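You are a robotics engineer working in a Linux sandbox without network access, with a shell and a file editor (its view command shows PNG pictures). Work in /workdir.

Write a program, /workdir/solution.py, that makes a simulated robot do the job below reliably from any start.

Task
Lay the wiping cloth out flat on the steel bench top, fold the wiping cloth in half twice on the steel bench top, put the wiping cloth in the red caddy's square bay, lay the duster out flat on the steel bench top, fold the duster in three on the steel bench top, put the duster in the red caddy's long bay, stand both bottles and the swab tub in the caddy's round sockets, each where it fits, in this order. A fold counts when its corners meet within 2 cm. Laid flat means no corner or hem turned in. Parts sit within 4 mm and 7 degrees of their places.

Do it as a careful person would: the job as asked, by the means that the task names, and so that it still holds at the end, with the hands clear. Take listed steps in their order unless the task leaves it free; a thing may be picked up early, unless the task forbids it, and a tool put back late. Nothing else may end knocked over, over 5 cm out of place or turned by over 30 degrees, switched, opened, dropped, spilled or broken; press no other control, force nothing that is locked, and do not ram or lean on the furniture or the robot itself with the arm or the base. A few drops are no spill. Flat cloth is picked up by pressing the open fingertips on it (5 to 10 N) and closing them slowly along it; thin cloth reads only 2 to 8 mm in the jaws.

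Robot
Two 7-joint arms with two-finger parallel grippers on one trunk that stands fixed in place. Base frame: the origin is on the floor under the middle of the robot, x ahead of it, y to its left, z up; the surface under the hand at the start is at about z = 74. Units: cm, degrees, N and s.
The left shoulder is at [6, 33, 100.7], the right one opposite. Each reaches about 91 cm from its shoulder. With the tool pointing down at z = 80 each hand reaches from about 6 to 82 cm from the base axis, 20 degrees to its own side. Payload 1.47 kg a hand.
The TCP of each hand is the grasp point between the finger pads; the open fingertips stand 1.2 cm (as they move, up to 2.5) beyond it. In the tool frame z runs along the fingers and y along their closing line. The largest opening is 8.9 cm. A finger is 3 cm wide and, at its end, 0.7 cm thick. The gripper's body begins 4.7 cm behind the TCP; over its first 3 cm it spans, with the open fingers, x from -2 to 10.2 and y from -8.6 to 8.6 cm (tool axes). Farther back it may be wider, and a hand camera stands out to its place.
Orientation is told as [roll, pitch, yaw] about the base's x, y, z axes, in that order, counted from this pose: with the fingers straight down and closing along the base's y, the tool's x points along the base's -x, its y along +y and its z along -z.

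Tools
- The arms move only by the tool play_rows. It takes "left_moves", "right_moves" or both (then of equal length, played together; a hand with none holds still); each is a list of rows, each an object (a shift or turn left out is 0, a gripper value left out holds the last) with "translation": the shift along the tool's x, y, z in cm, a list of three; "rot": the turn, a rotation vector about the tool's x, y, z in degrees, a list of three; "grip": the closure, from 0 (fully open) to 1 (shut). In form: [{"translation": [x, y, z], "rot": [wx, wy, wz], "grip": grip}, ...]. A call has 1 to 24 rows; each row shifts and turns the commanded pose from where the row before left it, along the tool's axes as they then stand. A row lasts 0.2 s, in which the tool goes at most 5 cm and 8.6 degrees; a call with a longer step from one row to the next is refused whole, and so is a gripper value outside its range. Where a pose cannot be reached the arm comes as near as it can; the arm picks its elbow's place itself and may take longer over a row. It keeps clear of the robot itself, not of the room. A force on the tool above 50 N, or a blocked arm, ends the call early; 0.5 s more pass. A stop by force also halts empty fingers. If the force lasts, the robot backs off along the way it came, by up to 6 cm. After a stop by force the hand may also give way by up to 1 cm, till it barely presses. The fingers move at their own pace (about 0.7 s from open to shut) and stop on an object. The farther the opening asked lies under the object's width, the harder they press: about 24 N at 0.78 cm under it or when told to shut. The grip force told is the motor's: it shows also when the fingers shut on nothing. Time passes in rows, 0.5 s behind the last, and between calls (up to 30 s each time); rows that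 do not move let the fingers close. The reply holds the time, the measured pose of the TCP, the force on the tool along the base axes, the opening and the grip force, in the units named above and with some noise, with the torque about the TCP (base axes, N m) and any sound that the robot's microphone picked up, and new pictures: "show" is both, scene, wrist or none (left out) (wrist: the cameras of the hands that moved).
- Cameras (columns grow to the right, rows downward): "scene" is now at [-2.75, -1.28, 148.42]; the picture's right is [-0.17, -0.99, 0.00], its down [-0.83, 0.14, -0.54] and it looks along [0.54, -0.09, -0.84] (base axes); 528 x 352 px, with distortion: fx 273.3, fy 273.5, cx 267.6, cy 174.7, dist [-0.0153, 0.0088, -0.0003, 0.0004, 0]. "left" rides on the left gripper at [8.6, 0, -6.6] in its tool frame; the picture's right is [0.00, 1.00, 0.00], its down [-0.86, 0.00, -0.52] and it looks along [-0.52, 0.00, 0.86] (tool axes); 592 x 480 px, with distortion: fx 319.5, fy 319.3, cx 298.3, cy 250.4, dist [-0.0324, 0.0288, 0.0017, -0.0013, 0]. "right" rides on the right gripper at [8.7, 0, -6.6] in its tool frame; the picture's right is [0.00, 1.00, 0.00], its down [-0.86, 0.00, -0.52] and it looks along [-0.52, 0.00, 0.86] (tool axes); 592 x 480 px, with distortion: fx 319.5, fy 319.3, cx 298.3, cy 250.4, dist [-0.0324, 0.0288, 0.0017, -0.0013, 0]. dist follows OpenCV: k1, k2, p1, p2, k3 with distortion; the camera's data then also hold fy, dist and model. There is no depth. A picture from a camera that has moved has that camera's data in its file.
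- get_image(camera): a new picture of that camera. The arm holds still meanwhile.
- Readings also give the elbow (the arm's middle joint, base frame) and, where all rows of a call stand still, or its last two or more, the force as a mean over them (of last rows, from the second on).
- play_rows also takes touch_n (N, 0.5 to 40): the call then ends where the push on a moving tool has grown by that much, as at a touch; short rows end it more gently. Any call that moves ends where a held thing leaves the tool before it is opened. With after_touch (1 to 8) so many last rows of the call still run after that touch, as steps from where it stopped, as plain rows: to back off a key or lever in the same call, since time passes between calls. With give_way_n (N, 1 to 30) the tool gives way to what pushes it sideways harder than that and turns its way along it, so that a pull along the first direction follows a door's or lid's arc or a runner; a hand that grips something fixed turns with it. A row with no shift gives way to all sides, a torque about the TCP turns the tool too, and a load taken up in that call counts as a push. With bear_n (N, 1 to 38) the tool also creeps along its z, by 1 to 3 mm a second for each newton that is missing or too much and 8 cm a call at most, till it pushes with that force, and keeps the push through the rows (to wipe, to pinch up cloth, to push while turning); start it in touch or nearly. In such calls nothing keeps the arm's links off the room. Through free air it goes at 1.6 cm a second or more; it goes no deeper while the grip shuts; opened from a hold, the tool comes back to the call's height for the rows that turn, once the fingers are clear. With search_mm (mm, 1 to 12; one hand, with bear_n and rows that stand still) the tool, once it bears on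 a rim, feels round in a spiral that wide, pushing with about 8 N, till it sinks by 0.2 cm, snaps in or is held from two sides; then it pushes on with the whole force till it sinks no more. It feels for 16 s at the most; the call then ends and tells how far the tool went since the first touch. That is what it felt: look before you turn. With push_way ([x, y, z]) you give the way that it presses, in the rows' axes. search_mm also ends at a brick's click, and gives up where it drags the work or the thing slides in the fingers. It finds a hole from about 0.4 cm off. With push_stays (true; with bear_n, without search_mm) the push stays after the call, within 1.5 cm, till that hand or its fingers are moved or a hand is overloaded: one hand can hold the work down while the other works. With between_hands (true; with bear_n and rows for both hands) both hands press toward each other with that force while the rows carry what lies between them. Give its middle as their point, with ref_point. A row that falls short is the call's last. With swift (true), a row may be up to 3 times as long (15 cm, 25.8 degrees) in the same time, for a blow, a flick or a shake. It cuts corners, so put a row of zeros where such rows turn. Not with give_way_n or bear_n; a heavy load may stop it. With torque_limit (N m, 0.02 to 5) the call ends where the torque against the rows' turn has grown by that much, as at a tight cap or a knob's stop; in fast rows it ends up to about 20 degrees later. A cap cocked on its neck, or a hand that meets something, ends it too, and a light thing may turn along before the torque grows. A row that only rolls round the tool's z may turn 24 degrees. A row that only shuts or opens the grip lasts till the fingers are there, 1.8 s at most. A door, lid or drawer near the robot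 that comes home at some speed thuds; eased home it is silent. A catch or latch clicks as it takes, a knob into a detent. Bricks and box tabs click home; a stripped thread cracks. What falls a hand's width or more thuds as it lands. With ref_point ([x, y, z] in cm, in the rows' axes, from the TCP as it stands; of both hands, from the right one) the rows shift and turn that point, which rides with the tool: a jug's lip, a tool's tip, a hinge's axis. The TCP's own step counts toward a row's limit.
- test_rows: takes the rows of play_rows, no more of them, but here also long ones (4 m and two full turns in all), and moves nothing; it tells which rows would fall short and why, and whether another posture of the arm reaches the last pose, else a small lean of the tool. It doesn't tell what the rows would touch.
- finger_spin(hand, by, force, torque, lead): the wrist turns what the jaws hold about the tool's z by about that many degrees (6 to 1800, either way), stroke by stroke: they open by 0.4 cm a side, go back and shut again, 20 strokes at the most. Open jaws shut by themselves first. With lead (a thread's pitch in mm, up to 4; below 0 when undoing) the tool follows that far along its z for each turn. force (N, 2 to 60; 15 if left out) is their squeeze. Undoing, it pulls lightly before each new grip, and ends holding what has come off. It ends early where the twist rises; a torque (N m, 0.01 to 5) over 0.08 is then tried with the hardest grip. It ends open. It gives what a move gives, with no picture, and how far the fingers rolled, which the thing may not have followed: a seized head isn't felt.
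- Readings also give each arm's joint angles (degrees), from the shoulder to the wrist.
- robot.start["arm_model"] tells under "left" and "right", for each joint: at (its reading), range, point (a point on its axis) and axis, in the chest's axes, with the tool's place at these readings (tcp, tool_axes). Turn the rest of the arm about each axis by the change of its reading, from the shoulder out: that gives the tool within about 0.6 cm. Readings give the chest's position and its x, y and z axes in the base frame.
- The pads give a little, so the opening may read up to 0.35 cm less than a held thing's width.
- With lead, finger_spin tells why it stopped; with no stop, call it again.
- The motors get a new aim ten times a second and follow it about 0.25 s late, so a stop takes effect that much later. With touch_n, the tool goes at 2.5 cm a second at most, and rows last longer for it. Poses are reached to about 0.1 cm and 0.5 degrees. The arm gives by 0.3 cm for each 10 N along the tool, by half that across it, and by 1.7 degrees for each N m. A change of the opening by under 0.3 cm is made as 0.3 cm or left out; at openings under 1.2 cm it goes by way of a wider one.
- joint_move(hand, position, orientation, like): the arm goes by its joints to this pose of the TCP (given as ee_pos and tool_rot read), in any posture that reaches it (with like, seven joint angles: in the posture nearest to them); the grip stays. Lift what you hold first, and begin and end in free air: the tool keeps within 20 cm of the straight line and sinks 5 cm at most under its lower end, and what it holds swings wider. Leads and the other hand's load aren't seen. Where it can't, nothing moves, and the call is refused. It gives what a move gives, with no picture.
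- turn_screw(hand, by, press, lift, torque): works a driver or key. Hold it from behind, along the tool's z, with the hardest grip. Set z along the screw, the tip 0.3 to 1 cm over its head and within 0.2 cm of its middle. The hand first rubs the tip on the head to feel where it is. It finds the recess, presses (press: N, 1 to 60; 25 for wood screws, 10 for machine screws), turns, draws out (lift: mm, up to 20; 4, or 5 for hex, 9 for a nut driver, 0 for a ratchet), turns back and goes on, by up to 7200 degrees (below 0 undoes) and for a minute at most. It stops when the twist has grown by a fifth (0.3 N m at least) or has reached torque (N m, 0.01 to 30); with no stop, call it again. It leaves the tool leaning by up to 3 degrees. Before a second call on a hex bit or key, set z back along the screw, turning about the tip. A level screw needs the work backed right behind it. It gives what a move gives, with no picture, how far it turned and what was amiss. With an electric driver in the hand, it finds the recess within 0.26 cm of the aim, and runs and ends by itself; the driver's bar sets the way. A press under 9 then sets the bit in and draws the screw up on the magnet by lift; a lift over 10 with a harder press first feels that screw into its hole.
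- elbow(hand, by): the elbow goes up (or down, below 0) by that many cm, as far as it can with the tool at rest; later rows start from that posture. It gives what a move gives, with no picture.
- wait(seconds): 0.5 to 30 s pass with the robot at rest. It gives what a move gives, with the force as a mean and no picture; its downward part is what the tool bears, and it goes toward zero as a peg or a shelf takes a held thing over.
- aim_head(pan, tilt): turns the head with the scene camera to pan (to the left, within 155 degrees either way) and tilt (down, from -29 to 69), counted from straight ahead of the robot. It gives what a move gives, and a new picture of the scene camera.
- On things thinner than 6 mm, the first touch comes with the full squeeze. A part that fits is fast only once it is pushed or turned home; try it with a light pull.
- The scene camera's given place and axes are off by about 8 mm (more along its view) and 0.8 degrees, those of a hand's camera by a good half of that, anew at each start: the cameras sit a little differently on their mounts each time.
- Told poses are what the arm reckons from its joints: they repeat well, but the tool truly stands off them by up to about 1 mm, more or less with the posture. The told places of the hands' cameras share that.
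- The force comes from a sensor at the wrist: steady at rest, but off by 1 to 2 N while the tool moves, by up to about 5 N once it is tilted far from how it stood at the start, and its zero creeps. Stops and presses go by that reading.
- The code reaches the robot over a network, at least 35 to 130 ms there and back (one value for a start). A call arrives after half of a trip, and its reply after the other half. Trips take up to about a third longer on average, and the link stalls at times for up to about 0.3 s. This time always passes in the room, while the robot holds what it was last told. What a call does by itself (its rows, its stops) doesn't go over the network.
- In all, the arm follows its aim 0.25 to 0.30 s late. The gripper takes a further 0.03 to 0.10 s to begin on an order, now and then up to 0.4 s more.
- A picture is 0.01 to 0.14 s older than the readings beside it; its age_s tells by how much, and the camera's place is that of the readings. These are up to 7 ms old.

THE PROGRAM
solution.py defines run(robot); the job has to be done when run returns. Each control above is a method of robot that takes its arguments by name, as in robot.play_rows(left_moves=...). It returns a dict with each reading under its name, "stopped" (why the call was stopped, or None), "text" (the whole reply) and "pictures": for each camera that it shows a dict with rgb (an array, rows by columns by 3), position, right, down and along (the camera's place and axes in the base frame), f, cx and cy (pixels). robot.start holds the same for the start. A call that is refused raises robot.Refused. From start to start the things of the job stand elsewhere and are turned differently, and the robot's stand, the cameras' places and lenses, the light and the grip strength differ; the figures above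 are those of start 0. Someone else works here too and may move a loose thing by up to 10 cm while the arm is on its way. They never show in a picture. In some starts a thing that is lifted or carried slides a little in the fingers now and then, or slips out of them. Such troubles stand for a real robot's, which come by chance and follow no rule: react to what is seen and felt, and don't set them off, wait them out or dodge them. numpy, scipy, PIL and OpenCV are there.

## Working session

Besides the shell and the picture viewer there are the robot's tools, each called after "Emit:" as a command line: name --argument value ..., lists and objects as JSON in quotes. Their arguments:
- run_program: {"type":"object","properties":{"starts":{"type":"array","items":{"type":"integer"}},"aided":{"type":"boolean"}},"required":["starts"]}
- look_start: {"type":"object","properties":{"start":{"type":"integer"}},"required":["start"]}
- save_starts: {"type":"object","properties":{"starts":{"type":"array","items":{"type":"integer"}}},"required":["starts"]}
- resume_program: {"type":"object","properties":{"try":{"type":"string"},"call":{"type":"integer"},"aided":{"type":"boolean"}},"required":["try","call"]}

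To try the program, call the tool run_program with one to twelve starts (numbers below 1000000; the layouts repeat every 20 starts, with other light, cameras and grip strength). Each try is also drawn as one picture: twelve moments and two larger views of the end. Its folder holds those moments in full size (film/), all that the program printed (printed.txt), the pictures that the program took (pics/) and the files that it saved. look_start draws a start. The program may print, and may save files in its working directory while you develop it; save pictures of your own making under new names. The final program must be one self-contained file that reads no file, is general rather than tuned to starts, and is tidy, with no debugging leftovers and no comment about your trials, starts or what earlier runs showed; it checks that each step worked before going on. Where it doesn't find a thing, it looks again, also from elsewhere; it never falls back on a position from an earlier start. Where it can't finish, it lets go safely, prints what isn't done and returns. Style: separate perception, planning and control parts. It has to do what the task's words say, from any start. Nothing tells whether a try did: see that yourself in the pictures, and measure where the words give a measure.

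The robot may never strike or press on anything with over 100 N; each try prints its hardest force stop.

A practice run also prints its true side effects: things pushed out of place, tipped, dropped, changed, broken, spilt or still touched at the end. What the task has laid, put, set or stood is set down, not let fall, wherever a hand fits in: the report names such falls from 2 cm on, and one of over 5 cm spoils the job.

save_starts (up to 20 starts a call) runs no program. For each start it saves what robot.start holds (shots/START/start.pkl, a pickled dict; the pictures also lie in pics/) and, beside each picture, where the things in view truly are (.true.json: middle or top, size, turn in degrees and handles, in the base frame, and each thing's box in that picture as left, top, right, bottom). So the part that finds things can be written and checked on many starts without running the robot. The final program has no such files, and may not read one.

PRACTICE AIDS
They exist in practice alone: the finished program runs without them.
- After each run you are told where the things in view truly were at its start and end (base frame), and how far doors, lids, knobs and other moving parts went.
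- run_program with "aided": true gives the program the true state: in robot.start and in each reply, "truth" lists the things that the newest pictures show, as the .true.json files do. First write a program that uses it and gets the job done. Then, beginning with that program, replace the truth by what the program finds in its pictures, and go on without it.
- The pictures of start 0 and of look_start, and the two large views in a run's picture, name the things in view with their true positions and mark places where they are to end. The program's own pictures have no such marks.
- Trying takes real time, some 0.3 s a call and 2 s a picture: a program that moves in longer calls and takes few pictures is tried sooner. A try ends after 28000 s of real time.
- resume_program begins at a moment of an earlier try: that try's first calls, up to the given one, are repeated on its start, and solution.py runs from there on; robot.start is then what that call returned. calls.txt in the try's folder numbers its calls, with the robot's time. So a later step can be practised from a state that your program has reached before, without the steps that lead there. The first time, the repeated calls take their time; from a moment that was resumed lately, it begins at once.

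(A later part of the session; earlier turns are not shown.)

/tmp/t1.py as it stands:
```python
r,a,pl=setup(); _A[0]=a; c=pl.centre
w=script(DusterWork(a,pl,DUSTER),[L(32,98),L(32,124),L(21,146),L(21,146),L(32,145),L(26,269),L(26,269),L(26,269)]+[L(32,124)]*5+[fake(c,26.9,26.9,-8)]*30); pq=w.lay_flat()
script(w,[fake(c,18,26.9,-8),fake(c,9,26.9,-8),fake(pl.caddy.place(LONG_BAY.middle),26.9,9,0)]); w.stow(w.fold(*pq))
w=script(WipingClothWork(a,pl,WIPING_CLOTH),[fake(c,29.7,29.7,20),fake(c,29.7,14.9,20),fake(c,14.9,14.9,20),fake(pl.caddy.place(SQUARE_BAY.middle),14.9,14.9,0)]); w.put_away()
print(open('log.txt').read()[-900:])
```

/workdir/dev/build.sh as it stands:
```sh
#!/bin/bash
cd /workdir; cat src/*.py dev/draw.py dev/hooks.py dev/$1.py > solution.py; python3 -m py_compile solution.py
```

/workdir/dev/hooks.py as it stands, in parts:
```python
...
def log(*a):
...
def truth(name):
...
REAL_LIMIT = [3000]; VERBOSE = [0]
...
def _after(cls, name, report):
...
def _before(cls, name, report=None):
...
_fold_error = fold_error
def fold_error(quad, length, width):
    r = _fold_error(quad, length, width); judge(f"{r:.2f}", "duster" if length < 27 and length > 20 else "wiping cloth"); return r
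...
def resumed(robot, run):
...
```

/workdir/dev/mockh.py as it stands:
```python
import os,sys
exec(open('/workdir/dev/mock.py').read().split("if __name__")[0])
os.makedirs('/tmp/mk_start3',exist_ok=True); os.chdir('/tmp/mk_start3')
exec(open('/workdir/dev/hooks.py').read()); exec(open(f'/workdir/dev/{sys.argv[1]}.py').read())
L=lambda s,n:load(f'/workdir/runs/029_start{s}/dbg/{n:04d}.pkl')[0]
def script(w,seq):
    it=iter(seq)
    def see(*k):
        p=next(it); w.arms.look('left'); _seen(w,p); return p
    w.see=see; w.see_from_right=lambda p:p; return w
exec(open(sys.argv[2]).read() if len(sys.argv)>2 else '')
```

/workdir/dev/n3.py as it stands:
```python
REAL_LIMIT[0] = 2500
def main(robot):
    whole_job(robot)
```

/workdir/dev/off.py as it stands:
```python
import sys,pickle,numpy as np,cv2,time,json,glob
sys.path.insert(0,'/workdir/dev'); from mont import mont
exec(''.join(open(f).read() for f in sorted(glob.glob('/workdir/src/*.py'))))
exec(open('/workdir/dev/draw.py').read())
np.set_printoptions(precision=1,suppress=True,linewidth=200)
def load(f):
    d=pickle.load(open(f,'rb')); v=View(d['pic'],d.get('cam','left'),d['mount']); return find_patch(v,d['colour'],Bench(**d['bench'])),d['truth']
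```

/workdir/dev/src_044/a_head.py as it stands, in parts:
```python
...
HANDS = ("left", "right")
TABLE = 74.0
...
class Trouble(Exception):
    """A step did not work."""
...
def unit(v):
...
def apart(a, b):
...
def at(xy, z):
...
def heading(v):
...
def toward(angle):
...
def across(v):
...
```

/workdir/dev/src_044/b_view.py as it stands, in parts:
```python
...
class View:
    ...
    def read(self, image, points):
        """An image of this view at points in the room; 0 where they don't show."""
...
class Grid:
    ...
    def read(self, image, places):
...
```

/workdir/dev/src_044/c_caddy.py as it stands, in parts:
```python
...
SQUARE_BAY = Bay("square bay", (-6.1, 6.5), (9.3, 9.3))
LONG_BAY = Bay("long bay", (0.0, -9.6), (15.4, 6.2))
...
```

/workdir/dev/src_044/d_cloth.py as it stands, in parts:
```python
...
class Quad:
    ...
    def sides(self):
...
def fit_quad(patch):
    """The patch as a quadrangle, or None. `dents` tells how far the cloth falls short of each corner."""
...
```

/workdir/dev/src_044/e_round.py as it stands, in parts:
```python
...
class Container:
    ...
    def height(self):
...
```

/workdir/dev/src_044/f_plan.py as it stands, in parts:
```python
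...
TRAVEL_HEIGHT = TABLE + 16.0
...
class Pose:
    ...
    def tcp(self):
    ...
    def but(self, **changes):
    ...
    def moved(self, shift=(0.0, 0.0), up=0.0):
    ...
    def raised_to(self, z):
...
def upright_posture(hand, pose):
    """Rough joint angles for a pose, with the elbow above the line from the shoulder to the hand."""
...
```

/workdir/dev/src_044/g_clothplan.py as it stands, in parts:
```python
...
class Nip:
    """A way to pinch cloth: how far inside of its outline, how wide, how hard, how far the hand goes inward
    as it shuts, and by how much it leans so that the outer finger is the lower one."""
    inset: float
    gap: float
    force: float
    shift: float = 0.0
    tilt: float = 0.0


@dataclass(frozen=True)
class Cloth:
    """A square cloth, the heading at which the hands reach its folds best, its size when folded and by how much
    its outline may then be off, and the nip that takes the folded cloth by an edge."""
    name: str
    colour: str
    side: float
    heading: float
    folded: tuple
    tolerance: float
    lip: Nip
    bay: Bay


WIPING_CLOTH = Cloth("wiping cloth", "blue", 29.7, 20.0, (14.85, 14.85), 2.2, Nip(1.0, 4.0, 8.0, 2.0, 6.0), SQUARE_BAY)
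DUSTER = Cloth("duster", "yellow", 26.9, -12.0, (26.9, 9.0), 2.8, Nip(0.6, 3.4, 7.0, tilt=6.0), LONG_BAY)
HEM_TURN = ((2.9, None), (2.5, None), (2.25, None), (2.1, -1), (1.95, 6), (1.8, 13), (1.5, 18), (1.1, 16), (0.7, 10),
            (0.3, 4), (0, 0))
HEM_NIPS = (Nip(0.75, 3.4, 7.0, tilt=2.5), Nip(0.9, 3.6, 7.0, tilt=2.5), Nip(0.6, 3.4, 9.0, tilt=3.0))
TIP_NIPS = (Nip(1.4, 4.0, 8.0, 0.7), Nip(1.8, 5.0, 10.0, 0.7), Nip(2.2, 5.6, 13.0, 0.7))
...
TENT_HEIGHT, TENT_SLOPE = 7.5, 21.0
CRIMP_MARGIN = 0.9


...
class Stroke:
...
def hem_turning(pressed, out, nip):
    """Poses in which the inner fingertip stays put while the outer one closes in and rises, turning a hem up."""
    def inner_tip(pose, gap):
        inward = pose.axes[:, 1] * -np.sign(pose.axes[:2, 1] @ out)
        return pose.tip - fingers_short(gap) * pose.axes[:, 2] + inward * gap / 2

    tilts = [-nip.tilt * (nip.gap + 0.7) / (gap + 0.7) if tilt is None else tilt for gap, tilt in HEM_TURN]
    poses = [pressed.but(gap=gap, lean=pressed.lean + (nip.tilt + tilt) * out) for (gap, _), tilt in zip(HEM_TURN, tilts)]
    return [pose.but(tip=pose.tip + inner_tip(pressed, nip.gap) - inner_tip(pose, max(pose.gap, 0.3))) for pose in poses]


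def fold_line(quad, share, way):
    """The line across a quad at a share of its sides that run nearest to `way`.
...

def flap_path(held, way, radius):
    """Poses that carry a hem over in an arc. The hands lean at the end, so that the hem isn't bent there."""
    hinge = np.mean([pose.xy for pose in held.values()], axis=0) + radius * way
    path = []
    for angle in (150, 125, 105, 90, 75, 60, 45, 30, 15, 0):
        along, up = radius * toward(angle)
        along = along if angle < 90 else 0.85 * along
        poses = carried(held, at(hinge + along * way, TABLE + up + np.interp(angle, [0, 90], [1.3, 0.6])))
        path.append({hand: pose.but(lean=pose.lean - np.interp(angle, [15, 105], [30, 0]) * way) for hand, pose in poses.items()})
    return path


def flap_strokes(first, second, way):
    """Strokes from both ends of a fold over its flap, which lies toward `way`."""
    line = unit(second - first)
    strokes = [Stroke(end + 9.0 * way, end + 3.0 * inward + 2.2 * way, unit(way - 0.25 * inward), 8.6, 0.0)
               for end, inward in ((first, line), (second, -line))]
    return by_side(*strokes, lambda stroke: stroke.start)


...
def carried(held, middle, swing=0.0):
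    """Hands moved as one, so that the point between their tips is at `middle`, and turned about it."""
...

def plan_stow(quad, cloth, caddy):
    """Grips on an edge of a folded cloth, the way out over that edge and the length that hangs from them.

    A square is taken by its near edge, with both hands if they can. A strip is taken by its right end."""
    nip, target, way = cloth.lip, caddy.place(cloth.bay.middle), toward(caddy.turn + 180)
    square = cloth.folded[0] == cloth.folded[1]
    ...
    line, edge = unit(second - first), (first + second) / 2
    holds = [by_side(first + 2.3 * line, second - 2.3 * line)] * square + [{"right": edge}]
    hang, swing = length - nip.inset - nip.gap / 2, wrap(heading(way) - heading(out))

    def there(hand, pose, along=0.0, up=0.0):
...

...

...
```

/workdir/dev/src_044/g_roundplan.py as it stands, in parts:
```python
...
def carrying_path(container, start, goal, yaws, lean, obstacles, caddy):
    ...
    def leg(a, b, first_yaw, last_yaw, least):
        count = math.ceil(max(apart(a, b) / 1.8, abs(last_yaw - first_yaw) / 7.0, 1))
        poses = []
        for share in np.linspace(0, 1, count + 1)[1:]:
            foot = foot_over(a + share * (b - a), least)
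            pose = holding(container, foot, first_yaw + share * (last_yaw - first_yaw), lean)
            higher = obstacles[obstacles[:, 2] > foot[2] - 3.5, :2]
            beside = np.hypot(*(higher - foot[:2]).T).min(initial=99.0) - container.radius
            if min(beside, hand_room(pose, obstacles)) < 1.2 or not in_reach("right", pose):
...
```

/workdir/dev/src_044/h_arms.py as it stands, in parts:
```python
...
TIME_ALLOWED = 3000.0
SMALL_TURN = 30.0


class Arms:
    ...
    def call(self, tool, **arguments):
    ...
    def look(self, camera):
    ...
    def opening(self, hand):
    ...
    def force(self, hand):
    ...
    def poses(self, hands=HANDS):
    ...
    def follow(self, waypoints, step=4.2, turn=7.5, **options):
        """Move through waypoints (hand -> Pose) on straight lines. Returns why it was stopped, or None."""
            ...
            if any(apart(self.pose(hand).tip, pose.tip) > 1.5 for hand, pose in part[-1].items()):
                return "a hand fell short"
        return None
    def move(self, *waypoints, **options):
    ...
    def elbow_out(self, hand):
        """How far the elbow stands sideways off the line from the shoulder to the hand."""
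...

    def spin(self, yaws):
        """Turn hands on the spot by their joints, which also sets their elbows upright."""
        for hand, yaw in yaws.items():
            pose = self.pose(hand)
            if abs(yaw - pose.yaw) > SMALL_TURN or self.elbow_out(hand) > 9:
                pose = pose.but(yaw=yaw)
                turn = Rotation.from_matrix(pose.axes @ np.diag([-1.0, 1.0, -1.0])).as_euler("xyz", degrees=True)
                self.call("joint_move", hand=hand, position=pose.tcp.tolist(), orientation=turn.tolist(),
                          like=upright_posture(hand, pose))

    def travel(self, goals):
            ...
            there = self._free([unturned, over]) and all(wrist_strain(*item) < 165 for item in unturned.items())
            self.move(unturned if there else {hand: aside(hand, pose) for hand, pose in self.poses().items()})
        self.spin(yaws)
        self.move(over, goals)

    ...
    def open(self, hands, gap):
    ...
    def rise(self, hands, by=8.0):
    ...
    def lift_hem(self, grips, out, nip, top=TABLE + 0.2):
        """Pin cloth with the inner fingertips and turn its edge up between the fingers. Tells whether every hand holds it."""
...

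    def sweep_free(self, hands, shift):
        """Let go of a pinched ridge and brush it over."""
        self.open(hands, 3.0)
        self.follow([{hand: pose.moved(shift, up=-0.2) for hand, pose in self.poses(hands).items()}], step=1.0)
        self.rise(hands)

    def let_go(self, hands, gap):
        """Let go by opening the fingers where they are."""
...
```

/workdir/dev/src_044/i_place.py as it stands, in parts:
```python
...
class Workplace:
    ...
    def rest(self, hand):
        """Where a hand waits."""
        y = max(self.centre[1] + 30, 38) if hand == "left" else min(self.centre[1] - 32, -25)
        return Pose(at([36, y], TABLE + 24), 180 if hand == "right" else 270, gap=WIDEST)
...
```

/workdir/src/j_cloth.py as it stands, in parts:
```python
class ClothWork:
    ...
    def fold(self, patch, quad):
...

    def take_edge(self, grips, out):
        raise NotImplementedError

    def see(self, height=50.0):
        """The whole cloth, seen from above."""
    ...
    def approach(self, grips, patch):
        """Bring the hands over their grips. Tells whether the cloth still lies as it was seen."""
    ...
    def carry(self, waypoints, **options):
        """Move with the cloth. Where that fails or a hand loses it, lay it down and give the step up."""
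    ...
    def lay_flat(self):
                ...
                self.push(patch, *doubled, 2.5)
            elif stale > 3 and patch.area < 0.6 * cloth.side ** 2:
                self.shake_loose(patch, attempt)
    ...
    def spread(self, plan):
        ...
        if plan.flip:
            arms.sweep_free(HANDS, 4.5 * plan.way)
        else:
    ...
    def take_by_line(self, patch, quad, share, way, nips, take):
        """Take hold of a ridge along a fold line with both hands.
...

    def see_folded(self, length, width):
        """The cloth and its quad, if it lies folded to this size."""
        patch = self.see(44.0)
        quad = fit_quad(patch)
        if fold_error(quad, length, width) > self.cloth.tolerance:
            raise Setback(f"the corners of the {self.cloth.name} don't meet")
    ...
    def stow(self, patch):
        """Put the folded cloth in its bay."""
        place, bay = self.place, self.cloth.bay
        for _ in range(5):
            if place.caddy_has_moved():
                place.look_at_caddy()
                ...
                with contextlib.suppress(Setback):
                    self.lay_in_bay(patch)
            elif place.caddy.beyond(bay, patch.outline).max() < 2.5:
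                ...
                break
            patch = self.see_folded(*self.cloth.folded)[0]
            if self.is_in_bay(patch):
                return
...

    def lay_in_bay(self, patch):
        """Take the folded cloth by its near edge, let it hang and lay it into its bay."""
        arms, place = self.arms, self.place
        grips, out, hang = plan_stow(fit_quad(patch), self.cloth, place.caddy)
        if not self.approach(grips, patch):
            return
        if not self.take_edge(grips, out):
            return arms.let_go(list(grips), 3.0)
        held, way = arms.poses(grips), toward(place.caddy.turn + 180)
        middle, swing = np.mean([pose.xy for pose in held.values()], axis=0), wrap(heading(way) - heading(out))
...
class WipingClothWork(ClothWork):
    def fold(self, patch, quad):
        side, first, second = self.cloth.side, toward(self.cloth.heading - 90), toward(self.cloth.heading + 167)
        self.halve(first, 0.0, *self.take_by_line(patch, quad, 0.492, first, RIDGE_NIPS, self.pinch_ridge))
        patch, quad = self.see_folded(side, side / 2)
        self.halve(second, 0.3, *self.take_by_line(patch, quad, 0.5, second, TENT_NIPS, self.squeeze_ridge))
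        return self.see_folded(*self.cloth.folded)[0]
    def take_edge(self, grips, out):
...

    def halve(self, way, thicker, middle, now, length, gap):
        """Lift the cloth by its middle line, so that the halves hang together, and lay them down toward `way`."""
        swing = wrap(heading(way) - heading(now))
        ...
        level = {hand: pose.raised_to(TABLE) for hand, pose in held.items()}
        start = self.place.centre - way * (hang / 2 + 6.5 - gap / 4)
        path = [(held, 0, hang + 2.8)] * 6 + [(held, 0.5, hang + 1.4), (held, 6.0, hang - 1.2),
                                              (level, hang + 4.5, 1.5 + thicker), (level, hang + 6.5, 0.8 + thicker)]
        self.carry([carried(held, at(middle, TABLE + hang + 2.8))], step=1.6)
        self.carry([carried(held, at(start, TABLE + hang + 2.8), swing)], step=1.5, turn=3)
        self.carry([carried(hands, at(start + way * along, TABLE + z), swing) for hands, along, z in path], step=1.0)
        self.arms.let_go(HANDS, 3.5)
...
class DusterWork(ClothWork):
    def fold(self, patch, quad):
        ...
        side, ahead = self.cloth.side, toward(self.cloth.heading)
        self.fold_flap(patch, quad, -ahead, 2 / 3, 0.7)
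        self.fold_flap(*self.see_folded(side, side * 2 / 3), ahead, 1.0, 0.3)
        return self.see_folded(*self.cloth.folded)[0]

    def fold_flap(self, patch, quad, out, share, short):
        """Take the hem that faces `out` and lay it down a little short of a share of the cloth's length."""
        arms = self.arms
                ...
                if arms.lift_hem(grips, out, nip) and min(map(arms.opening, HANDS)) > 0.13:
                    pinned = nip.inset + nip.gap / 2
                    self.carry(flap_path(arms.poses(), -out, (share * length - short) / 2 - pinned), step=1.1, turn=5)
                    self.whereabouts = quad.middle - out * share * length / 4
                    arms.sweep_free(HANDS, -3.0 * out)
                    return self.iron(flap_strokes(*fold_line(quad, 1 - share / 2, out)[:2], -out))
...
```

```bash
cd /workdir && python3 - <<'E'
def sub(f,a,b,n=1):
    s=open(f).read(); assert s.count(a)>=1,(f,a); assert n==0 or s.count(a)==n,(f,a,s.count(a)); open(f,'w').write(s.replace(a,b))
G,H,J,I='src/g_clothplan.py','src/h_arms.py','src/j_cloth.py','src/i_place.py'
# flap release
sub(G,'''def flap_path(held, way, radius):
    """Poses that carry a hem over in an arc. The hands lean at the end, so that the hem isn't bent there."""''','''def flap_path(held, way, radius, height):
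    """Poses that carry a hem over in an arc that ends at a height. The hands then lean, so that the hem isn't bent."""''')
sub(G,"np.interp(angle, [0, 90], [1.3, 0.6])","np.interp(angle, [0, 90], [height, 0.6])")
sub(G,"end + 3.0 * inward + 2.2 * way","end + 3.0 * inward + 3.0 * way")
sub(H,'''    def sweep_free(self, hands, shift):
        """Let go of a pinched ridge and brush it over."""
        self.open(hands, 3.0)
        self.follow([{hand: pose.moved(shift, up=-0.2) for hand, pose in self.poses(hands).items()}], step=1.0)
        self.rise(hands)''','''    def sweep_free(self, gap, shift, up):
        """Let go with both hands of what stands up between the fingers, and brush it over."""
        self.open(HANDS, gap)
        self.follow([{hand: pose.moved(shift, up) for hand, pose in self.poses().items()}], step=1.0)
        self.rise(HANDS)''')
sub(J,"arms.sweep_free(HANDS, 4.5 * plan.way)","arms.sweep_free(3.0, 4.5 * plan.way, -0.2)")
sub(J,'''        self.fold_flap(patch, quad, -ahead, 2 / 3, 0.7)
        self.fold_flap(*self.see_folded(side, side * 2 / 3), ahead, 1.0, 0.3)''','''        self.fold_flap(patch, quad, -ahead, 2 / 3, 1.8)
        self.fold_flap(*self.see_folded(side, side * 2 / 3), ahead, 1.0, 2.5)''')
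sub(J,'''    def fold_flap(self, patch, quad, out, share, short):
        """Take the hem that faces `out` and lay it down a little short of a share of the cloth's length."""''','''    def fold_flap(self, patch, quad, out, share, height):
        """Take the hem that faces `out`, carry it to a share of the cloth's length and let go of it at a height
        at which the fingers stay clear of the layers below."""''')
sub(J,'''                    pinned = nip.inset + nip.gap / 2
                    self.carry(flap_path(arms.poses(), -out, (share * length - short) / 2 - pinned), step=1.1, turn=5)
''','''                    radius = (share * length - FLAP_SHORT) / 2 - nip.inset - nip.gap / 2
                    self.carry(flap_path(arms.poses(), -out, radius, height), step=1.1, turn=5)
''')
sub(J,"arms.sweep_free(HANDS, -3.0 * out)","arms.sweep_free(2.0, -3.0 * out, 0.0)")
sub(G,"CRIMP_MARGIN = 0.9","CRIMP_MARGIN = 0.9\nFLAP_SHORT = 0.2")
# blue
sub(J,"self.halve(first, 0.0, *self.take_by_line(patch, quad, 0.492,","self.halve(first, 0.0, 0.0, *self.take_by_line(patch, quad, 0.485,")
sub(J,"self.halve(second, 0.3, *self","self.halve(second, 0.3, 1.2, *self")
sub(J,'''    def halve(self, way, thicker, middle, now, length, gap):
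        """Lift the cloth by its middle line, so that the halves hang together, and lay them down toward `way`."""''','''    def halve(self, way, thicker, slant, middle, now, length, gap):
        """Lift the cloth by its middle line, so that the halves hang together, and lay them down toward `way`.

        With `slant` the right end meets the bench first, so that the loose corners on the left trail when they do."""''')
sub(J,'''        start = self.place.centre - way * (hang / 2 + 6.5 - gap / 4)
        path = [(held, 0, hang + 2.8)] * 6 + [(held, 0.5, hang + 1.4), (held, 6.0, hang - 1.2),
                                              (level, hang + 4.5, 1.5 + thicker), (level, hang + 6.5, 0.8 + thicker)]
        self.carry([carried(held, at(middle, TABLE + hang + 2.8))], step=1.6)
        self.carry([carried(held, at(start, TABLE + hang + 2.8), swing)], step=1.5, turn=3)
''','''        slanting, top, run = slanted(held, slant), hang + 2.8 + 1.4 * slant, 6.0 + 3.0 * slant
        start = self.place.centre - way * (hang / 2 + 6.5 - gap / 4)
        path = [(slanting, 0, top)] * 6 + [(slanting, 0.5, top - 1.4), (slanting, run, hang - 1.2 - 0.5 * slant),
                                           (level, hang + run - 1.5, 1.5 + thicker), (level, hang + run + 0.5, 0.8 + thicker)]
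        self.carry([carried(held, at(middle, TABLE + hang + 2.8))], step=1.6)
        self.carry([carried(slanting, at(start, TABLE + top), swing)], step=1.5, turn=3)
''')
sub(G,'''def plan_stow(quad''','''def slanted(held, by):
    """Both hands with the left one raised and the right one lowered by so much, and no farther apart than before."""
    line = held["left"].tip - held["right"].tip
    inward = (apart(line[:2], 0) - math.sqrt(line @ line - (line[2] + 2 * by) ** 2)) / 2 * unit(line[:2])
    return {"left": held["left"].moved(-inward, up=by), "right": held["right"].moved(inward, up=-by)}


def plan_stow(quad''')
# posture
sub(H,"SMALL_TURN = 30.0",'SMALL_TURN = 30.0\nFELL_SHORT = "a hand fell short"')
sub(H,'return "a hand fell short"','return FELL_SHORT')
sub(H,'''    def spin(self, yaws):
        """Turn hands on the spot by their joints, which also sets their elbows upright."""
        for hand, yaw in yaws.items():
            pose = self.pose(hand)
            if abs(yaw - pose.yaw) > SMALL_TURN or self.elbow_out(hand) > 9:
                pose = pose.but(yaw=yaw)
                turn = Rotation.from_matrix(pose.axes @ np.diag([-1.0, 1.0, -1.0])).as_euler("xyz", degrees=True)
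                self.call("joint_move", hand=hand, position=pose.tcp.tolist(), orientation=turn.tolist(),
                          like=upright_posture(hand, pose))
''','''    def set_upright(self, hand, pose):
        """Take a hand to a pose by its joints, with its elbow upright."""
        turn = Rotation.from_matrix(pose.axes @ np.diag([-1.0, 1.0, -1.0])).as_euler("xyz", degrees=True)
        self.call("joint_move", hand=hand, position=pose.tcp.tolist(), orientation=turn.tolist(),
                  like=upright_posture(hand, pose))

    def spin(self, yaws):
        """Turn hands on the spot, and set right the arms that have drifted into a twisted posture."""
        for hand, yaw in yaws.items():
            twisted = self.elbow_out(hand) > 9 or abs(self.readings[hand + "_joint angles"][4]) > 60
            if twisted or abs(yaw - self.pose(hand).yaw) > SMALL_TURN:
                self.set_upright(hand, self.pose(hand).but(yaw=yaw))

    def fly(self, *waypoints):
        """Move through free air. Where that falls short, set the arms upright and go on."""
        stopped = self.follow(waypoints)
        if stopped == FELL_SHORT:
            for hand, pose in self.poses(waypoints[0]).items():
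                self.set_upright(hand, pose.raised_to(max(pose.tip[2], TRAVEL_HEIGHT)))
            stopped = self.follow(waypoints)
        if stopped:
            raise Trouble(stopped)
''')
sub(H,'''            self.move(unturned if there else''','''            self.fly(unturned if there else''')
sub(H,"        self.move(over, goals)","        self.fly(over, goals)")
sub(I,"min(self.centre[1] - 32, -25)","min(self.centre[1] - 32, -12)")
# neat rectangles are shaken loose
sub(J,'''            elif stale > 3 and patch.area < 0.6 * cloth.side ** 2:''','''            elif patch.area < 0.6 * cloth.side ** 2 and (stale > 3 or attempt % 2 == 0 and lies_folded(patch)):''')
sub(G,'''def fold_error(quad''','''def lies_folded(patch):
    """Whether a cloth lies in neat layers, so that none of its corners is bare."""
    quad = fit_quad(patch)
    return quad is not None and max(quad.dents.max(), 1.5 * quad.waviness) < 1.3 and quad.sides.min() > 7


def fold_error(quad''')
E
cat > dev/n12.py <<'E'
REAL_LIMIT[0] = 400
def snap(arms, cam, name):
    cv2.imwrite(f"dbg/{name}.png", arms.look(cam).rgb[..., ::-1].astype(np.uint8))
def _pre(s, strokes):
    snap(s.arms, "left", f"g{_N[0]}"); log(truth("duster")["own_corners"]); return ()
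_before(ClothWork, "iron", _pre)
_after(ClothWork, "see", lambda s, r, *a: log(truth("duster")["own_corners"]))
def main(robot):
    arms, place = resumed(robot, "038")
    w = DusterWork(arms, place, replace(DUSTER, heading=20)); w.whereabouts = place.centre
    patch = w.see()
    w.stow(w.fold(patch, fit_quad(patch)))
E
cat >> dev/hooks.py <<'E'
_hem_turning = hem_turning
def hem_turning(pressed, out, nip):
    h = "left" if apart(_A[0].pose("left").xy, pressed.xy) < 0.1 else "right"
    log(f"   pressed {h[0]} z {pressed.tip[2] - TABLE:.2f} tilt {-pressed.lean @ out:.2f} F {_A[0].force(h)[2]:.1f} M {100 * np.array(_A[0].readings[h + '_torque'])[:2] @ across(out):.0f}")
    return _hem_turning(pressed, out, nip)
E
bash dev/build.sh n12 && echo ok
```

```text
ok
```

Emit:
resume_program --try "038_start79" --call 139 --aided true

```text
start 79: the program ran to its end; ended at 430 s after 87 calls; force stops 0; side effects: none; picture: runs/045_start79/film.png
truly, at the start (base frame, cm): wiping cloth middle [38.4, 20.0, 75.6], its own corners [[35.6, 29.5, 74.2], [35.1, 18.6, 74.1], [43.2, 9.9, 74.1], [52.2, 22.2, 74.1]], 35% lying open; steel bench top top [61.0, -5.0, 74.0], turned -90.0 degrees; red caddy's square bay top [39.4, -33.0, 74.4], turned -90.0 degrees; duster middle [61.3, 25.9, 75.8], its own corners [[64.1, 34.9, 74.5], [62.0, 26.0, 74.1], [63.6, 14.2, 74.6], [62.3, 28.9, 79.3]], 25% lying open; red caddy's long bay top [45.5, -49.1, 74.4], turned -90.0 degrees; degreaser bottle middle [67.7, -55.6, 79.8], turned 13.0 degrees; swab tub middle [60.6, -12.4, 77.8], turned -145.0 degrees; primer bottle middle [65.9, -27.4, 79.0], turned -29.0 degrees; caddy middle [45.5, -39.5, 75.5], turned -90.0 degrees
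truly, at the end (base frame, cm): wiping cloth middle [59.6, 44.3, 74.7], its own corners [[51.7, 57.9, 74.1], [51.3, 37.3, 74.1], [55.6, 30.2, 74.6], [77.4, 48.5, 74.1]], 66% lying open; steel bench top top [61.0, -5.0, 74.0], turned -90.0 degrees; red caddy's square bay top [39.4, -33.0, 74.4], turned -90.0 degrees; duster middle [45.6, -48.6, 74.8], its own corners [[59.0, -45.3, 75.3], [33.7, -46.8, 77.2], [32.3, -52.4, 75.0], [58.6, -51.9, 75.5]], 36% lying open; red caddy's long bay top [45.5, -49.1, 74.4], turned -90.0 degrees; degreaser bottle middle [69.4, -52.3, 79.8], turned 16.0 degrees; swab tub middle [69.5, -36.3, 77.8], turned 161.0 degrees; primer bottle middle [65.9, -27.4, 79.0], turned -29.0 degrees; caddy middle [45.5, -39.5, 75.5], turned -90.0 degrees
```

```bash
cd /workdir; cut -c1-200 runs/045_start79/log.txt; python3 dev/pick.py 045 4 380 16 79:$(grep "SEE" runs/045_start79/log.txt | sed -E 's/\[([0-9]+)\].*/\1/' | paste -sd,); cp pics/m.png pics/m1.png; python3 dev/mm.py 2 600 runs/045_start79/dbg/g*.png
```

```text
[3] t=266 r=5 SEE yellow area 0.97 open 0.99 top 75.1 sides [26.5 26.3 26.8 26.5] dents [0.3 0.5 0.1 0.2] wav 0.2 skew 1.0 short [0.3 0.7 0.9 0.3] z [0.1 0.4 0.7 0.1] unev 0.48 l
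[3] t=266 r=5 [[56.7, 19.3, 74.1], [66.0, -5.5, 74.4], [41.1, -14.6, 74.7], [32.5, 9.7, 74.1]]
[9] t=278 r=19    pressed l z 0.10 tilt 2.50 F 5.8 M -14
[9] t=278 r=19    pressed r z 0.08 tilt 2.40 F 5.9 M -6
[11] t=282 r=32 pinched (0.75,) [0.0, 0.2]
[19] t=295 r=51 SEE yellow area 0.96 open 0.98 top 74.9 sides [26.4 26.4 26.7 26.2] dents [0.4 0.7 0.1 0.3] wav 0.2 skew 1.6 short [0.3 0.6 1.1 0.4] z [0.1 0.4 0.9 0.8] unev 0.80 l
[19] t=295 r=51 [[56.7, 19.2, 74.1], [65.7, -5.6, 74.4], [41.1, -14.4, 74.9], [33.0, 9.6, 74.8]]
[25] t=307 r=63    pressed l z 0.06 tilt 2.30 F 8.4 M -15
[25] t=307 r=63    pressed r z 0.08 tilt 2.40 F 5.7 M -10
[27] t=311 r=75 pinched (0.9,) [0.24, 0.2]
[32] t=320 r=101 [[56.8, 19.2, 74.1], [65.6, -5.7, 74.4], [57.7, -8.4, 74.4], [48.5, 14.8, 75.1]]
[32] t=320 r=101 > iron
[34] t=323 r=104 > smooth 0h 1h
[37] t=329 r=122    ! stopped in row 3 (left hand): the held thing left the tool; the commanded pose is now the measured one
[37] t=329 r=122    follow: stopped in row 3 (left hand): the held thing left the tool;  goal {'left': (array([47.5, 13.8, 79.2]), 125), 'right': (array([55. , -8.6, 79.3]), 97)} | l tip [47.4 13.9 78
[43] t=339 r=133 SEE yellow area 0.63 open 0.66 top 75.1 sides [27.  16.9 26.3 17.4] dents [0.2 0.2 0.  0.1] wav 0.1 skew 0.8 short [0.3 0.5 8.  8.5] z [0.1 0.4 0.4 1.1] unev 7.10 l
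[43] t=339 r=133 [[56.7, 19.0, 74.1], [65.1, -5.8, 74.4], [57.2, -8.6, 74.4], [48.6, 15.7, 75.1]]
[43] t=339 r=133 JUDGE 0.81 len 26.2 25.8 across [8.7 8.4] along [0.5 0.1] z [0.1 0.4 0.4 1.1]
[49] t=352 r=149    pressed l z 0.07 tilt 2.50 F 7.0 M -1
[49] t=352 r=149    pressed r z 0.04 tilt 2.20 F 7.2 M 3
[51] t=356 r=163 pinched (0.75,) [0.2, 0.24]
[56] t=365 r=188 [[42.4, 13.9, 74.9], [51.6, -10.1, 75.7], [57.2, -8.9, 75.0], [48.6, 15.7, 75.4]]
[56] t=365 r=188 > iron
[58] t=368 r=191 > smooth 3h 2h
[67] t=387 r=222 SEE yellow area 0.34 open 0.37 top 75.8 sides [26.9  9.2 27.4  9.2] dents [0.4 0.  0.1 0.3] wav 0.3 skew 0.8 
[67] t=387 r=222 [[42.2, 14.4, 74.8], [50.8, -10.5, 75.8], [57.4, -8.6, 74.9], [48.8, 16.1, 75.2]]
[67] t=387 r=222 JUDGE 0.58 len 26.4 26.2 across [6.8 6.9] along [0.6 0.4] z [0.8 1.8 0.9 1.2]
[68] t=387 r=222 > lay_in_bay
[72] t=393 r=233    pressed r z 0.21 tilt 5.80 F 7.3 M -7
[74] t=397 r=247 pinched (0.6,) [0.29]
[87] t=430 r=347 SEE yellow area 0.35 open 0.36 top 77.2 sides [27.   9.3 27.1  9.4] dents [0.3 0.3 0.3 0.2] wav 0.2 skew 0.7 
[87] t=430 r=347 [[59.0, -45.3, 75.3], [33.7, -46.8, 77.2], [32.3, -52.4, 75.0], [58.6, -51.9, 75.5]]
[87] t=430 r=347 JUDGE 0.49 len 25.4 26.3 across [6.6 5.5] along [0.7 1.6] z [1.3 3.2 1.  1.5]
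[87] t=430 r=347 IN BAY [-1.8 -0.7]
[87] t=430 r=347 END
```

View /workdir/pics/m1.png

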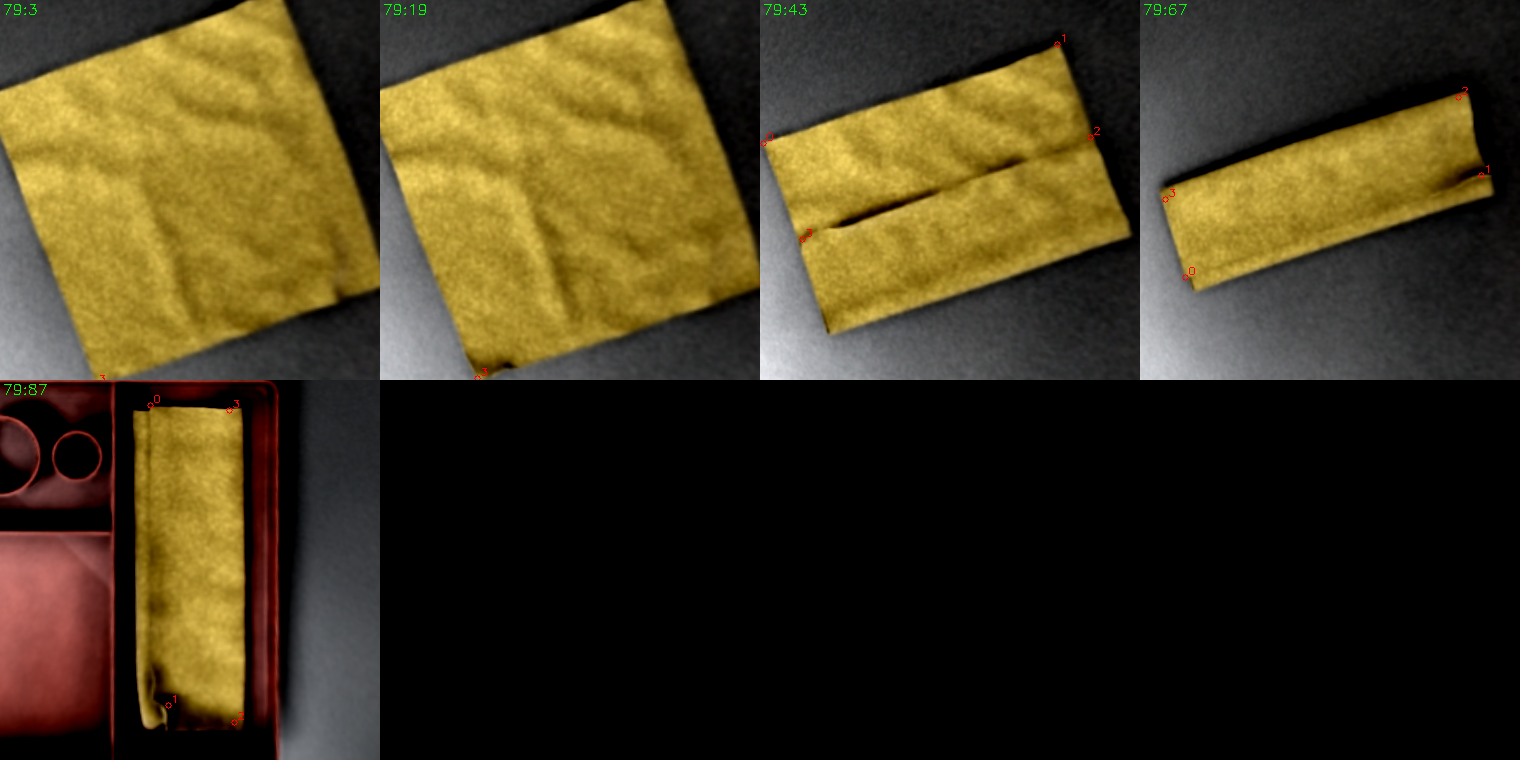

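```bash
cd /workdir && python3 - <<'E'
exec(open('/workdir/dev/off.py').read())
for s,ns in ((94,(415,427,439,451,463,475)),(93,(607,619,631,643,655)),(92,(652,664,676,688))):
    for n in ns:
        p,t=load(f'runs/044_start{s}/dbg/{n:04d}.pkl'); q=fit_quad(p); a,b,out,L=fold_line(q,1,toward(-102)); m=(a+b)/2
        C=np.array(t['own_corners']); k=np.argsort(-(C[:,:2]@out))[:2]
        print(s,n,'edge',m,'out',round(heading(out)),'corners inset',(m-C[k,:2])@out,'z',C[k,2]-74, 'far end', (C[np.argsort(C[:,:2]@out)[:2],:2]).mean(0))
E
python3 dev/mm.py 3 500 runs/044_start94/pics/$(ls runs/044_start94/pics | grep right.png | tail -3 | head -1) runs/044_start93/pics/$(ls runs/044_start93/pics | grep right.png | awk -F_ '$1>615 && $1<680' | head -1)  runs/044_start92/pics/$(ls runs/044_start92/pics | grep right.png | awk -F_ '$1>660 && $1<720' | head -1); ls runs/044_start94/pics | grep right.png | tr '\n' ' '
```

```text
94 415 edge [33.6 -6. ] out -102 corners inset [0.8 1.7] z [0.3 1.4] far end [38.6 19.6]
94 427 edge [33.7 -5.7] out -101 corners inset [0.5 1.3] z [0.3 1.5] far end [38.6 19.6]
94 439 edge [33.6 -5.5] out -101 corners inset [0.9 1.2] z [0.3 1.4] far end [38.6 19.6]
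94 451 edge [33.6 -5.7] out -101 corners inset [0.9 1.4] z [0.3 1.5] far end [38.6 19.6]
94 463 edge [33.6 -5.6] out -101 corners inset [0.9 1.3] z [0.3 1.5] far end [38.6 19.6]
94 475 edge [33.6 -5.5] out -101 corners inset [0.8 1.4] z [0.3 1.5] far end [38.6 19.6]
93 607 edge [37.1  6.8] out -108 corners inset [0.8 1.6] z [0.3 1. ] far end [45.5 32.4]
93 619 edge [36.9  7.1] out -109 corners inset [0.8 1.1] z [0.3 1. ] far end [45.5 32.2]
93 631 edge [36.7  7. ] out -109 corners inset [0.8 1.5] z [0.3 1.8] far end [45.5 32.2]
93 643 edge [36.8  7.1] out -109 corners inset [0.7 1.3] z [0.3 1.6] far end [45.5 32.2]
93 655 edge [36.8  7. ] out -109 corners inset [0.8 1.4] z [0.3 1.3] far end [45.5 32.2]
92 652 edge [ 54.  -12.8] out -86 corners inset [0.3 1.2] z [0.9 0.3] far end [52.5 14. ]
92 664 edge [ 54.1 -12.8] out -85 corners inset [1.1 1.4] z [1.7 0.3] far end [52.6 13.8]
92 676 edge [ 54.1 -12.8] out -85 corners inset [1.1 1.3] z [1.8 0.3] far end [52.6 13.8]
92 688 edge [ 54.2 -12.6] out -85 corners inset [1.  1.2] z [1.8 0.3] far end [52.6 13.8]
000_right.png 005_right.png 009_right.png 011_right.png 014_right.png 017_right.png 149_right.png 165_right.png 237_right.png 422_right.png 470_right.png 482_right.png 494_right.png 506_right.png 518_right.png 
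```

```bash
cd /workdir && python3 - <<'E'
def sub(f,a,b,n=1):
    s=open(f).read(); assert s.count(a)>=1,(f,a); assert n==0 or s.count(a)==n,(f,a,s.count(a)); open(f,'w').write(s.replace(a,b))
G,H,J,I='src/g_clothplan.py','src/h_arms.py','src/j_cloth.py','src/i_place.py'
sub(G,'''    """A square cloth, the heading at which the hands reach its folds best, its size when folded and by how much
    its outline may then be off, and the nip that takes the folded cloth by an edge."""''','''    """A square cloth and the heading at which the hands reach its folds best. Folded, it has a size, may be off that
    by a `tolerance` in its bay, is taken by an edge with one of the `lips`, and then reads at least so `thick`."""''')
sub(G,'''    lip: Nip
    bay: Bay''','''    lips: tuple
    thick: float
    bay: Bay''')
sub(G,'''WIPING_CLOTH = Cloth("wiping cloth", "blue", 29.7, 20.0, (14.85, 14.85), 2.2, Nip(1.0, 4.0, 8.0, 2.0, 6.0), SQUARE_BAY)
DUSTER = Cloth("duster", "yellow", 26.9, -12.0, (26.9, 9.0), 2.8, Nip(0.6, 3.4, 7.0, tilt=6.0), LONG_BAY)''','''WIPING_CLOTH = Cloth("wiping cloth", "blue", 29.7, 20.0, (14.85, 14.85), 2.2,
                     (Nip(1.1, 4.2, 8.0, 2.1, 6.0), Nip(1.4, 4.8, 8.0, 2.4, 6.0)), 0.3, SQUARE_BAY)
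DUSTER = Cloth("duster", "yellow", 26.9, -12.0, (26.9, 9.0), 2.8,
               (Nip(0.95, 3.7, 7.0, tilt=5.0), Nip(1.3, 4.3, 7.0, tilt=4.5), Nip(1.6, 4.9, 9.0, tilt=5.0)), 0.225, LONG_BAY)
FOLD_TOLERANCE = 1.7''')
sub(G,"\nFLAP_SHORT = 0.2","")
sub(G,"HEM_NIPS = (Nip(0.75, 3.4, 7.0, tilt=2.5), Nip(0.9, 3.6, 7.0, tilt=2.5), Nip(0.6, 3.4, 9.0, tilt=3.0))","HEM_NIPS = (Nip(0.8, 3.5, 7.0, tilt=2.4), Nip(0.95, 3.7, 7.0, tilt=2.2), Nip(0.7, 3.4, 9.0, tilt=2.8))")
sub(G,'''    tilts = [-nip.tilt * (nip.gap + 0.7) / (gap + 0.7) if tilt is None else tilt for gap, tilt in HEM_TURN]
    poses = [pressed.but(gap=gap, lean=pressed.lean + (nip.tilt + tilt) * out) for (gap, _), tilt in zip(HEM_TURN, tilts)]
''','''    poses = []
    for gap, tilt in HEM_TURN:
        gap *= max(1.0, nip.depth / 2.65)
        tilt = -nip.tilt * (nip.gap + 0.7) / (gap + 0.7) if tilt is None else tilt
        poses.append(pressed.but(gap=gap, lean=pressed.lean + (nip.tilt + tilt) * out))
''')
sub(G,'''    tilt: float = 0.0

''','''    tilt: float = 0.0

    @property
    def depth(self):
        """How far inside of the outline the inner finger stands."""
        return self.inset + self.gap / 2

''')
sub(G,"np.interp(angle, [15, 105], [30, 0])","np.interp(angle, [15, 105], [40, 0])")
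sub(G,"def plan_stow(quad, cloth, caddy):","def plan_stow(quad, cloth, caddy, nip):")
sub(G,"    nip, target, way = cloth.lip, caddy","    target, way = caddy")
sub(G,"length - nip.inset - nip.gap / 2","length - nip.depth")
sub(J,'''        self.fold_flap(patch, quad, -ahead, 2 / 3, 1.8)
        self.fold_flap(*self.see_folded(side, side * 2 / 3), ahead, 1.0, 2.5)''','''        self.fold_flap(patch, quad, -ahead, 0.64, 2.0)
        self.fold_flap(*self.see_folded(side, side * 2 / 3), ahead, 1.0, 2.6)''')
sub(J,'''                    radius = (share * length - FLAP_SHORT) / 2 - nip.inset - nip.gap / 2
                    self.carry(flap_path(arms.poses(), -out, radius, height), step=1.1, turn=5)
''','''                    self.carry(flap_path(arms.poses(), -out, share * length / 2 - nip.depth, height), step=1.1, turn=5)
''')
sub(J,'''    def take_edge(self, grips, out):
        raise''','''    def take_edge(self, grips, out, nip):
        raise''')
sub(J,'''    def take_edge(self, grips, out):
        nip = self.cloth.lip
''','''    def take_edge(self, grips, out, nip):
''')
sub(J,'''    def take_edge(self, grips, out):
        return self.arms.lift_hem(grips, out, self.cloth.lip, TABLE + 0.5) and self.arms.opening("right") > 0.225''','''    def take_edge(self, grips, out, nip):
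        return self.arms.lift_hem(grips, out, nip, TABLE + 0.5)''')
sub(J,'''    def see_folded(self, length, width):
''','''    def see_folded(self, length, width, tolerance=FOLD_TOLERANCE):
''')
sub(J,"> self.cloth.tolerance:","> tolerance:")
sub(J,'''        place, bay = self.place, self.cloth.bay
        for _ in range(5):
''','''        place, bay, lips = self.place, self.cloth.bay, self.cloth.lips
        for attempt in range(6):
''')
sub(J,"self.lay_in_bay(patch)","self.lay_in_bay(patch, lips[attempt % len(lips)], choosy=attempt < len(lips))")
sub(J,"patch = self.see_folded(*self.cloth.folded)[0]\n            if self.is","patch = self.see_folded(*self.cloth.folded, self.cloth.tolerance)[0]\n            if self.is")
sub(J,'''    def lay_in_bay(self, patch):
        """Take the folded cloth by its near edge, let it hang and lay it into its bay."""
        arms, place = self.arms, self.place
        grips, out, hang = plan_stow(fit_quad(patch), self.cloth, place.caddy)
        if not self.approach(grips, patch):
            return
        if not self.take_edge(grips, out):
            return arms.let_go(list(grips), 3.0)
''','''    def lay_in_bay(self, patch, nip, choosy):
        """Take the folded cloth by an edge, let it hang and lay it into its bay.

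        A `choosy` try is given up where a hand has missed the inner layers or bunched up the outer one."""
        arms, place = self.arms, self.place
        grips, out, hang = plan_stow(fit_quad(patch), self.cloth, place.caddy, nip)
        if not self.approach(grips, patch):
            return
        taken = self.take_edge(grips, out, nip)
        if not taken or choosy and not all(self.cloth.thick < arms.opening(hand) < 1.0 for hand in grips):
            return arms.let_go(list(grips), 3.0)
''')
E
grep -n "\.lip\b" src/*.py dev/mock*.py; sed -i 's/REAL_LIMIT\[0\] = 2500/REAL_LIMIT[0] = 2300/' dev/n3.py; bash dev/build.sh n3 && timeout 300 python3 dev/mock.py | tail -5;  timeout 300 python3 dev/mockh.py n3 /tmp/t1.py | tail -5
```

```text
duster 575.8000000000006
dict_values([array([ 73.2, -51.1]), array([ 73.2, -35.1]), array([ 71.2, -24.6])])
seated 693.900000000001
[((10, 28, 'slant'), 21), ((10, 28, 'turn+slant'), 15), ((26, 0, 'slant'), 7), ((26, 0, 'turn+slant'), 29), ((26, 20, 'slant'), 12), ((26, 20, 'turn+slant'), 24), ((35, -8, 'slant'), 12), ((35, -8, 'turn+slant'), 24), ((44, 5, 'none'), 8), ((44, 5, 'slant'), 9), ((44, 5, 'turn+slant'), 19)]
True
Traceback (most recent call last):
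  File "/workdir/dev/mockh.py", line 11, in <module>
    exec(open(sys.argv[2]).read() if len(sys.argv)>2 else '')
    ~~~~^^^^^^^^^^^^^^^^^^^^^^^^^^^^^^^^^^^^^^^^^^^^^^^^^^^^^
  File "<string>", line 3, in <module>
  File "<string>", line 2154, in fold
  File "<string>", line 2168, in fold_flap
  File "<string>", line 31, in g
  File "<string>", line 1548, in lift_hem
  File "<string>", line 118, in hem_turning
KeyError: 'left_torque'
```

```bash
cd /workdir && sed -i "s/_A\[0\].readings\[h + '_torque'\]/_A[0].readings.get(h + '_torque', [0, 0, 0])/" dev/hooks.py && cat >> dev/hooks.py <<'E'
_after(Arms, "follow", lambda s, r, *a, **k: r and "touch_n" not in k and "left the tool" not in r and log("   joints", s.readings["left_joint angles"], s.readings["right_joint angles"], s.readings["right_elbow"]))
E
bash dev/build.sh n3 && timeout 300 python3 dev/mockh.py n3 /tmp/t1.py | tail -5; cp -r src dev/src_046
```

```text
[297] t=530 r=4    ! 
[298] t=530 r=4 SEE blue area 0.25 open None top None sides [14.9 14.9 14.9 14.9] dents [0.1 0.  0.  0. ] wav 0.0 skew 0.0 
[298] t=530 r=4 JUDGE 0.06
[298] t=530 r=4 IN BAY [-1.8 -1.8]
```

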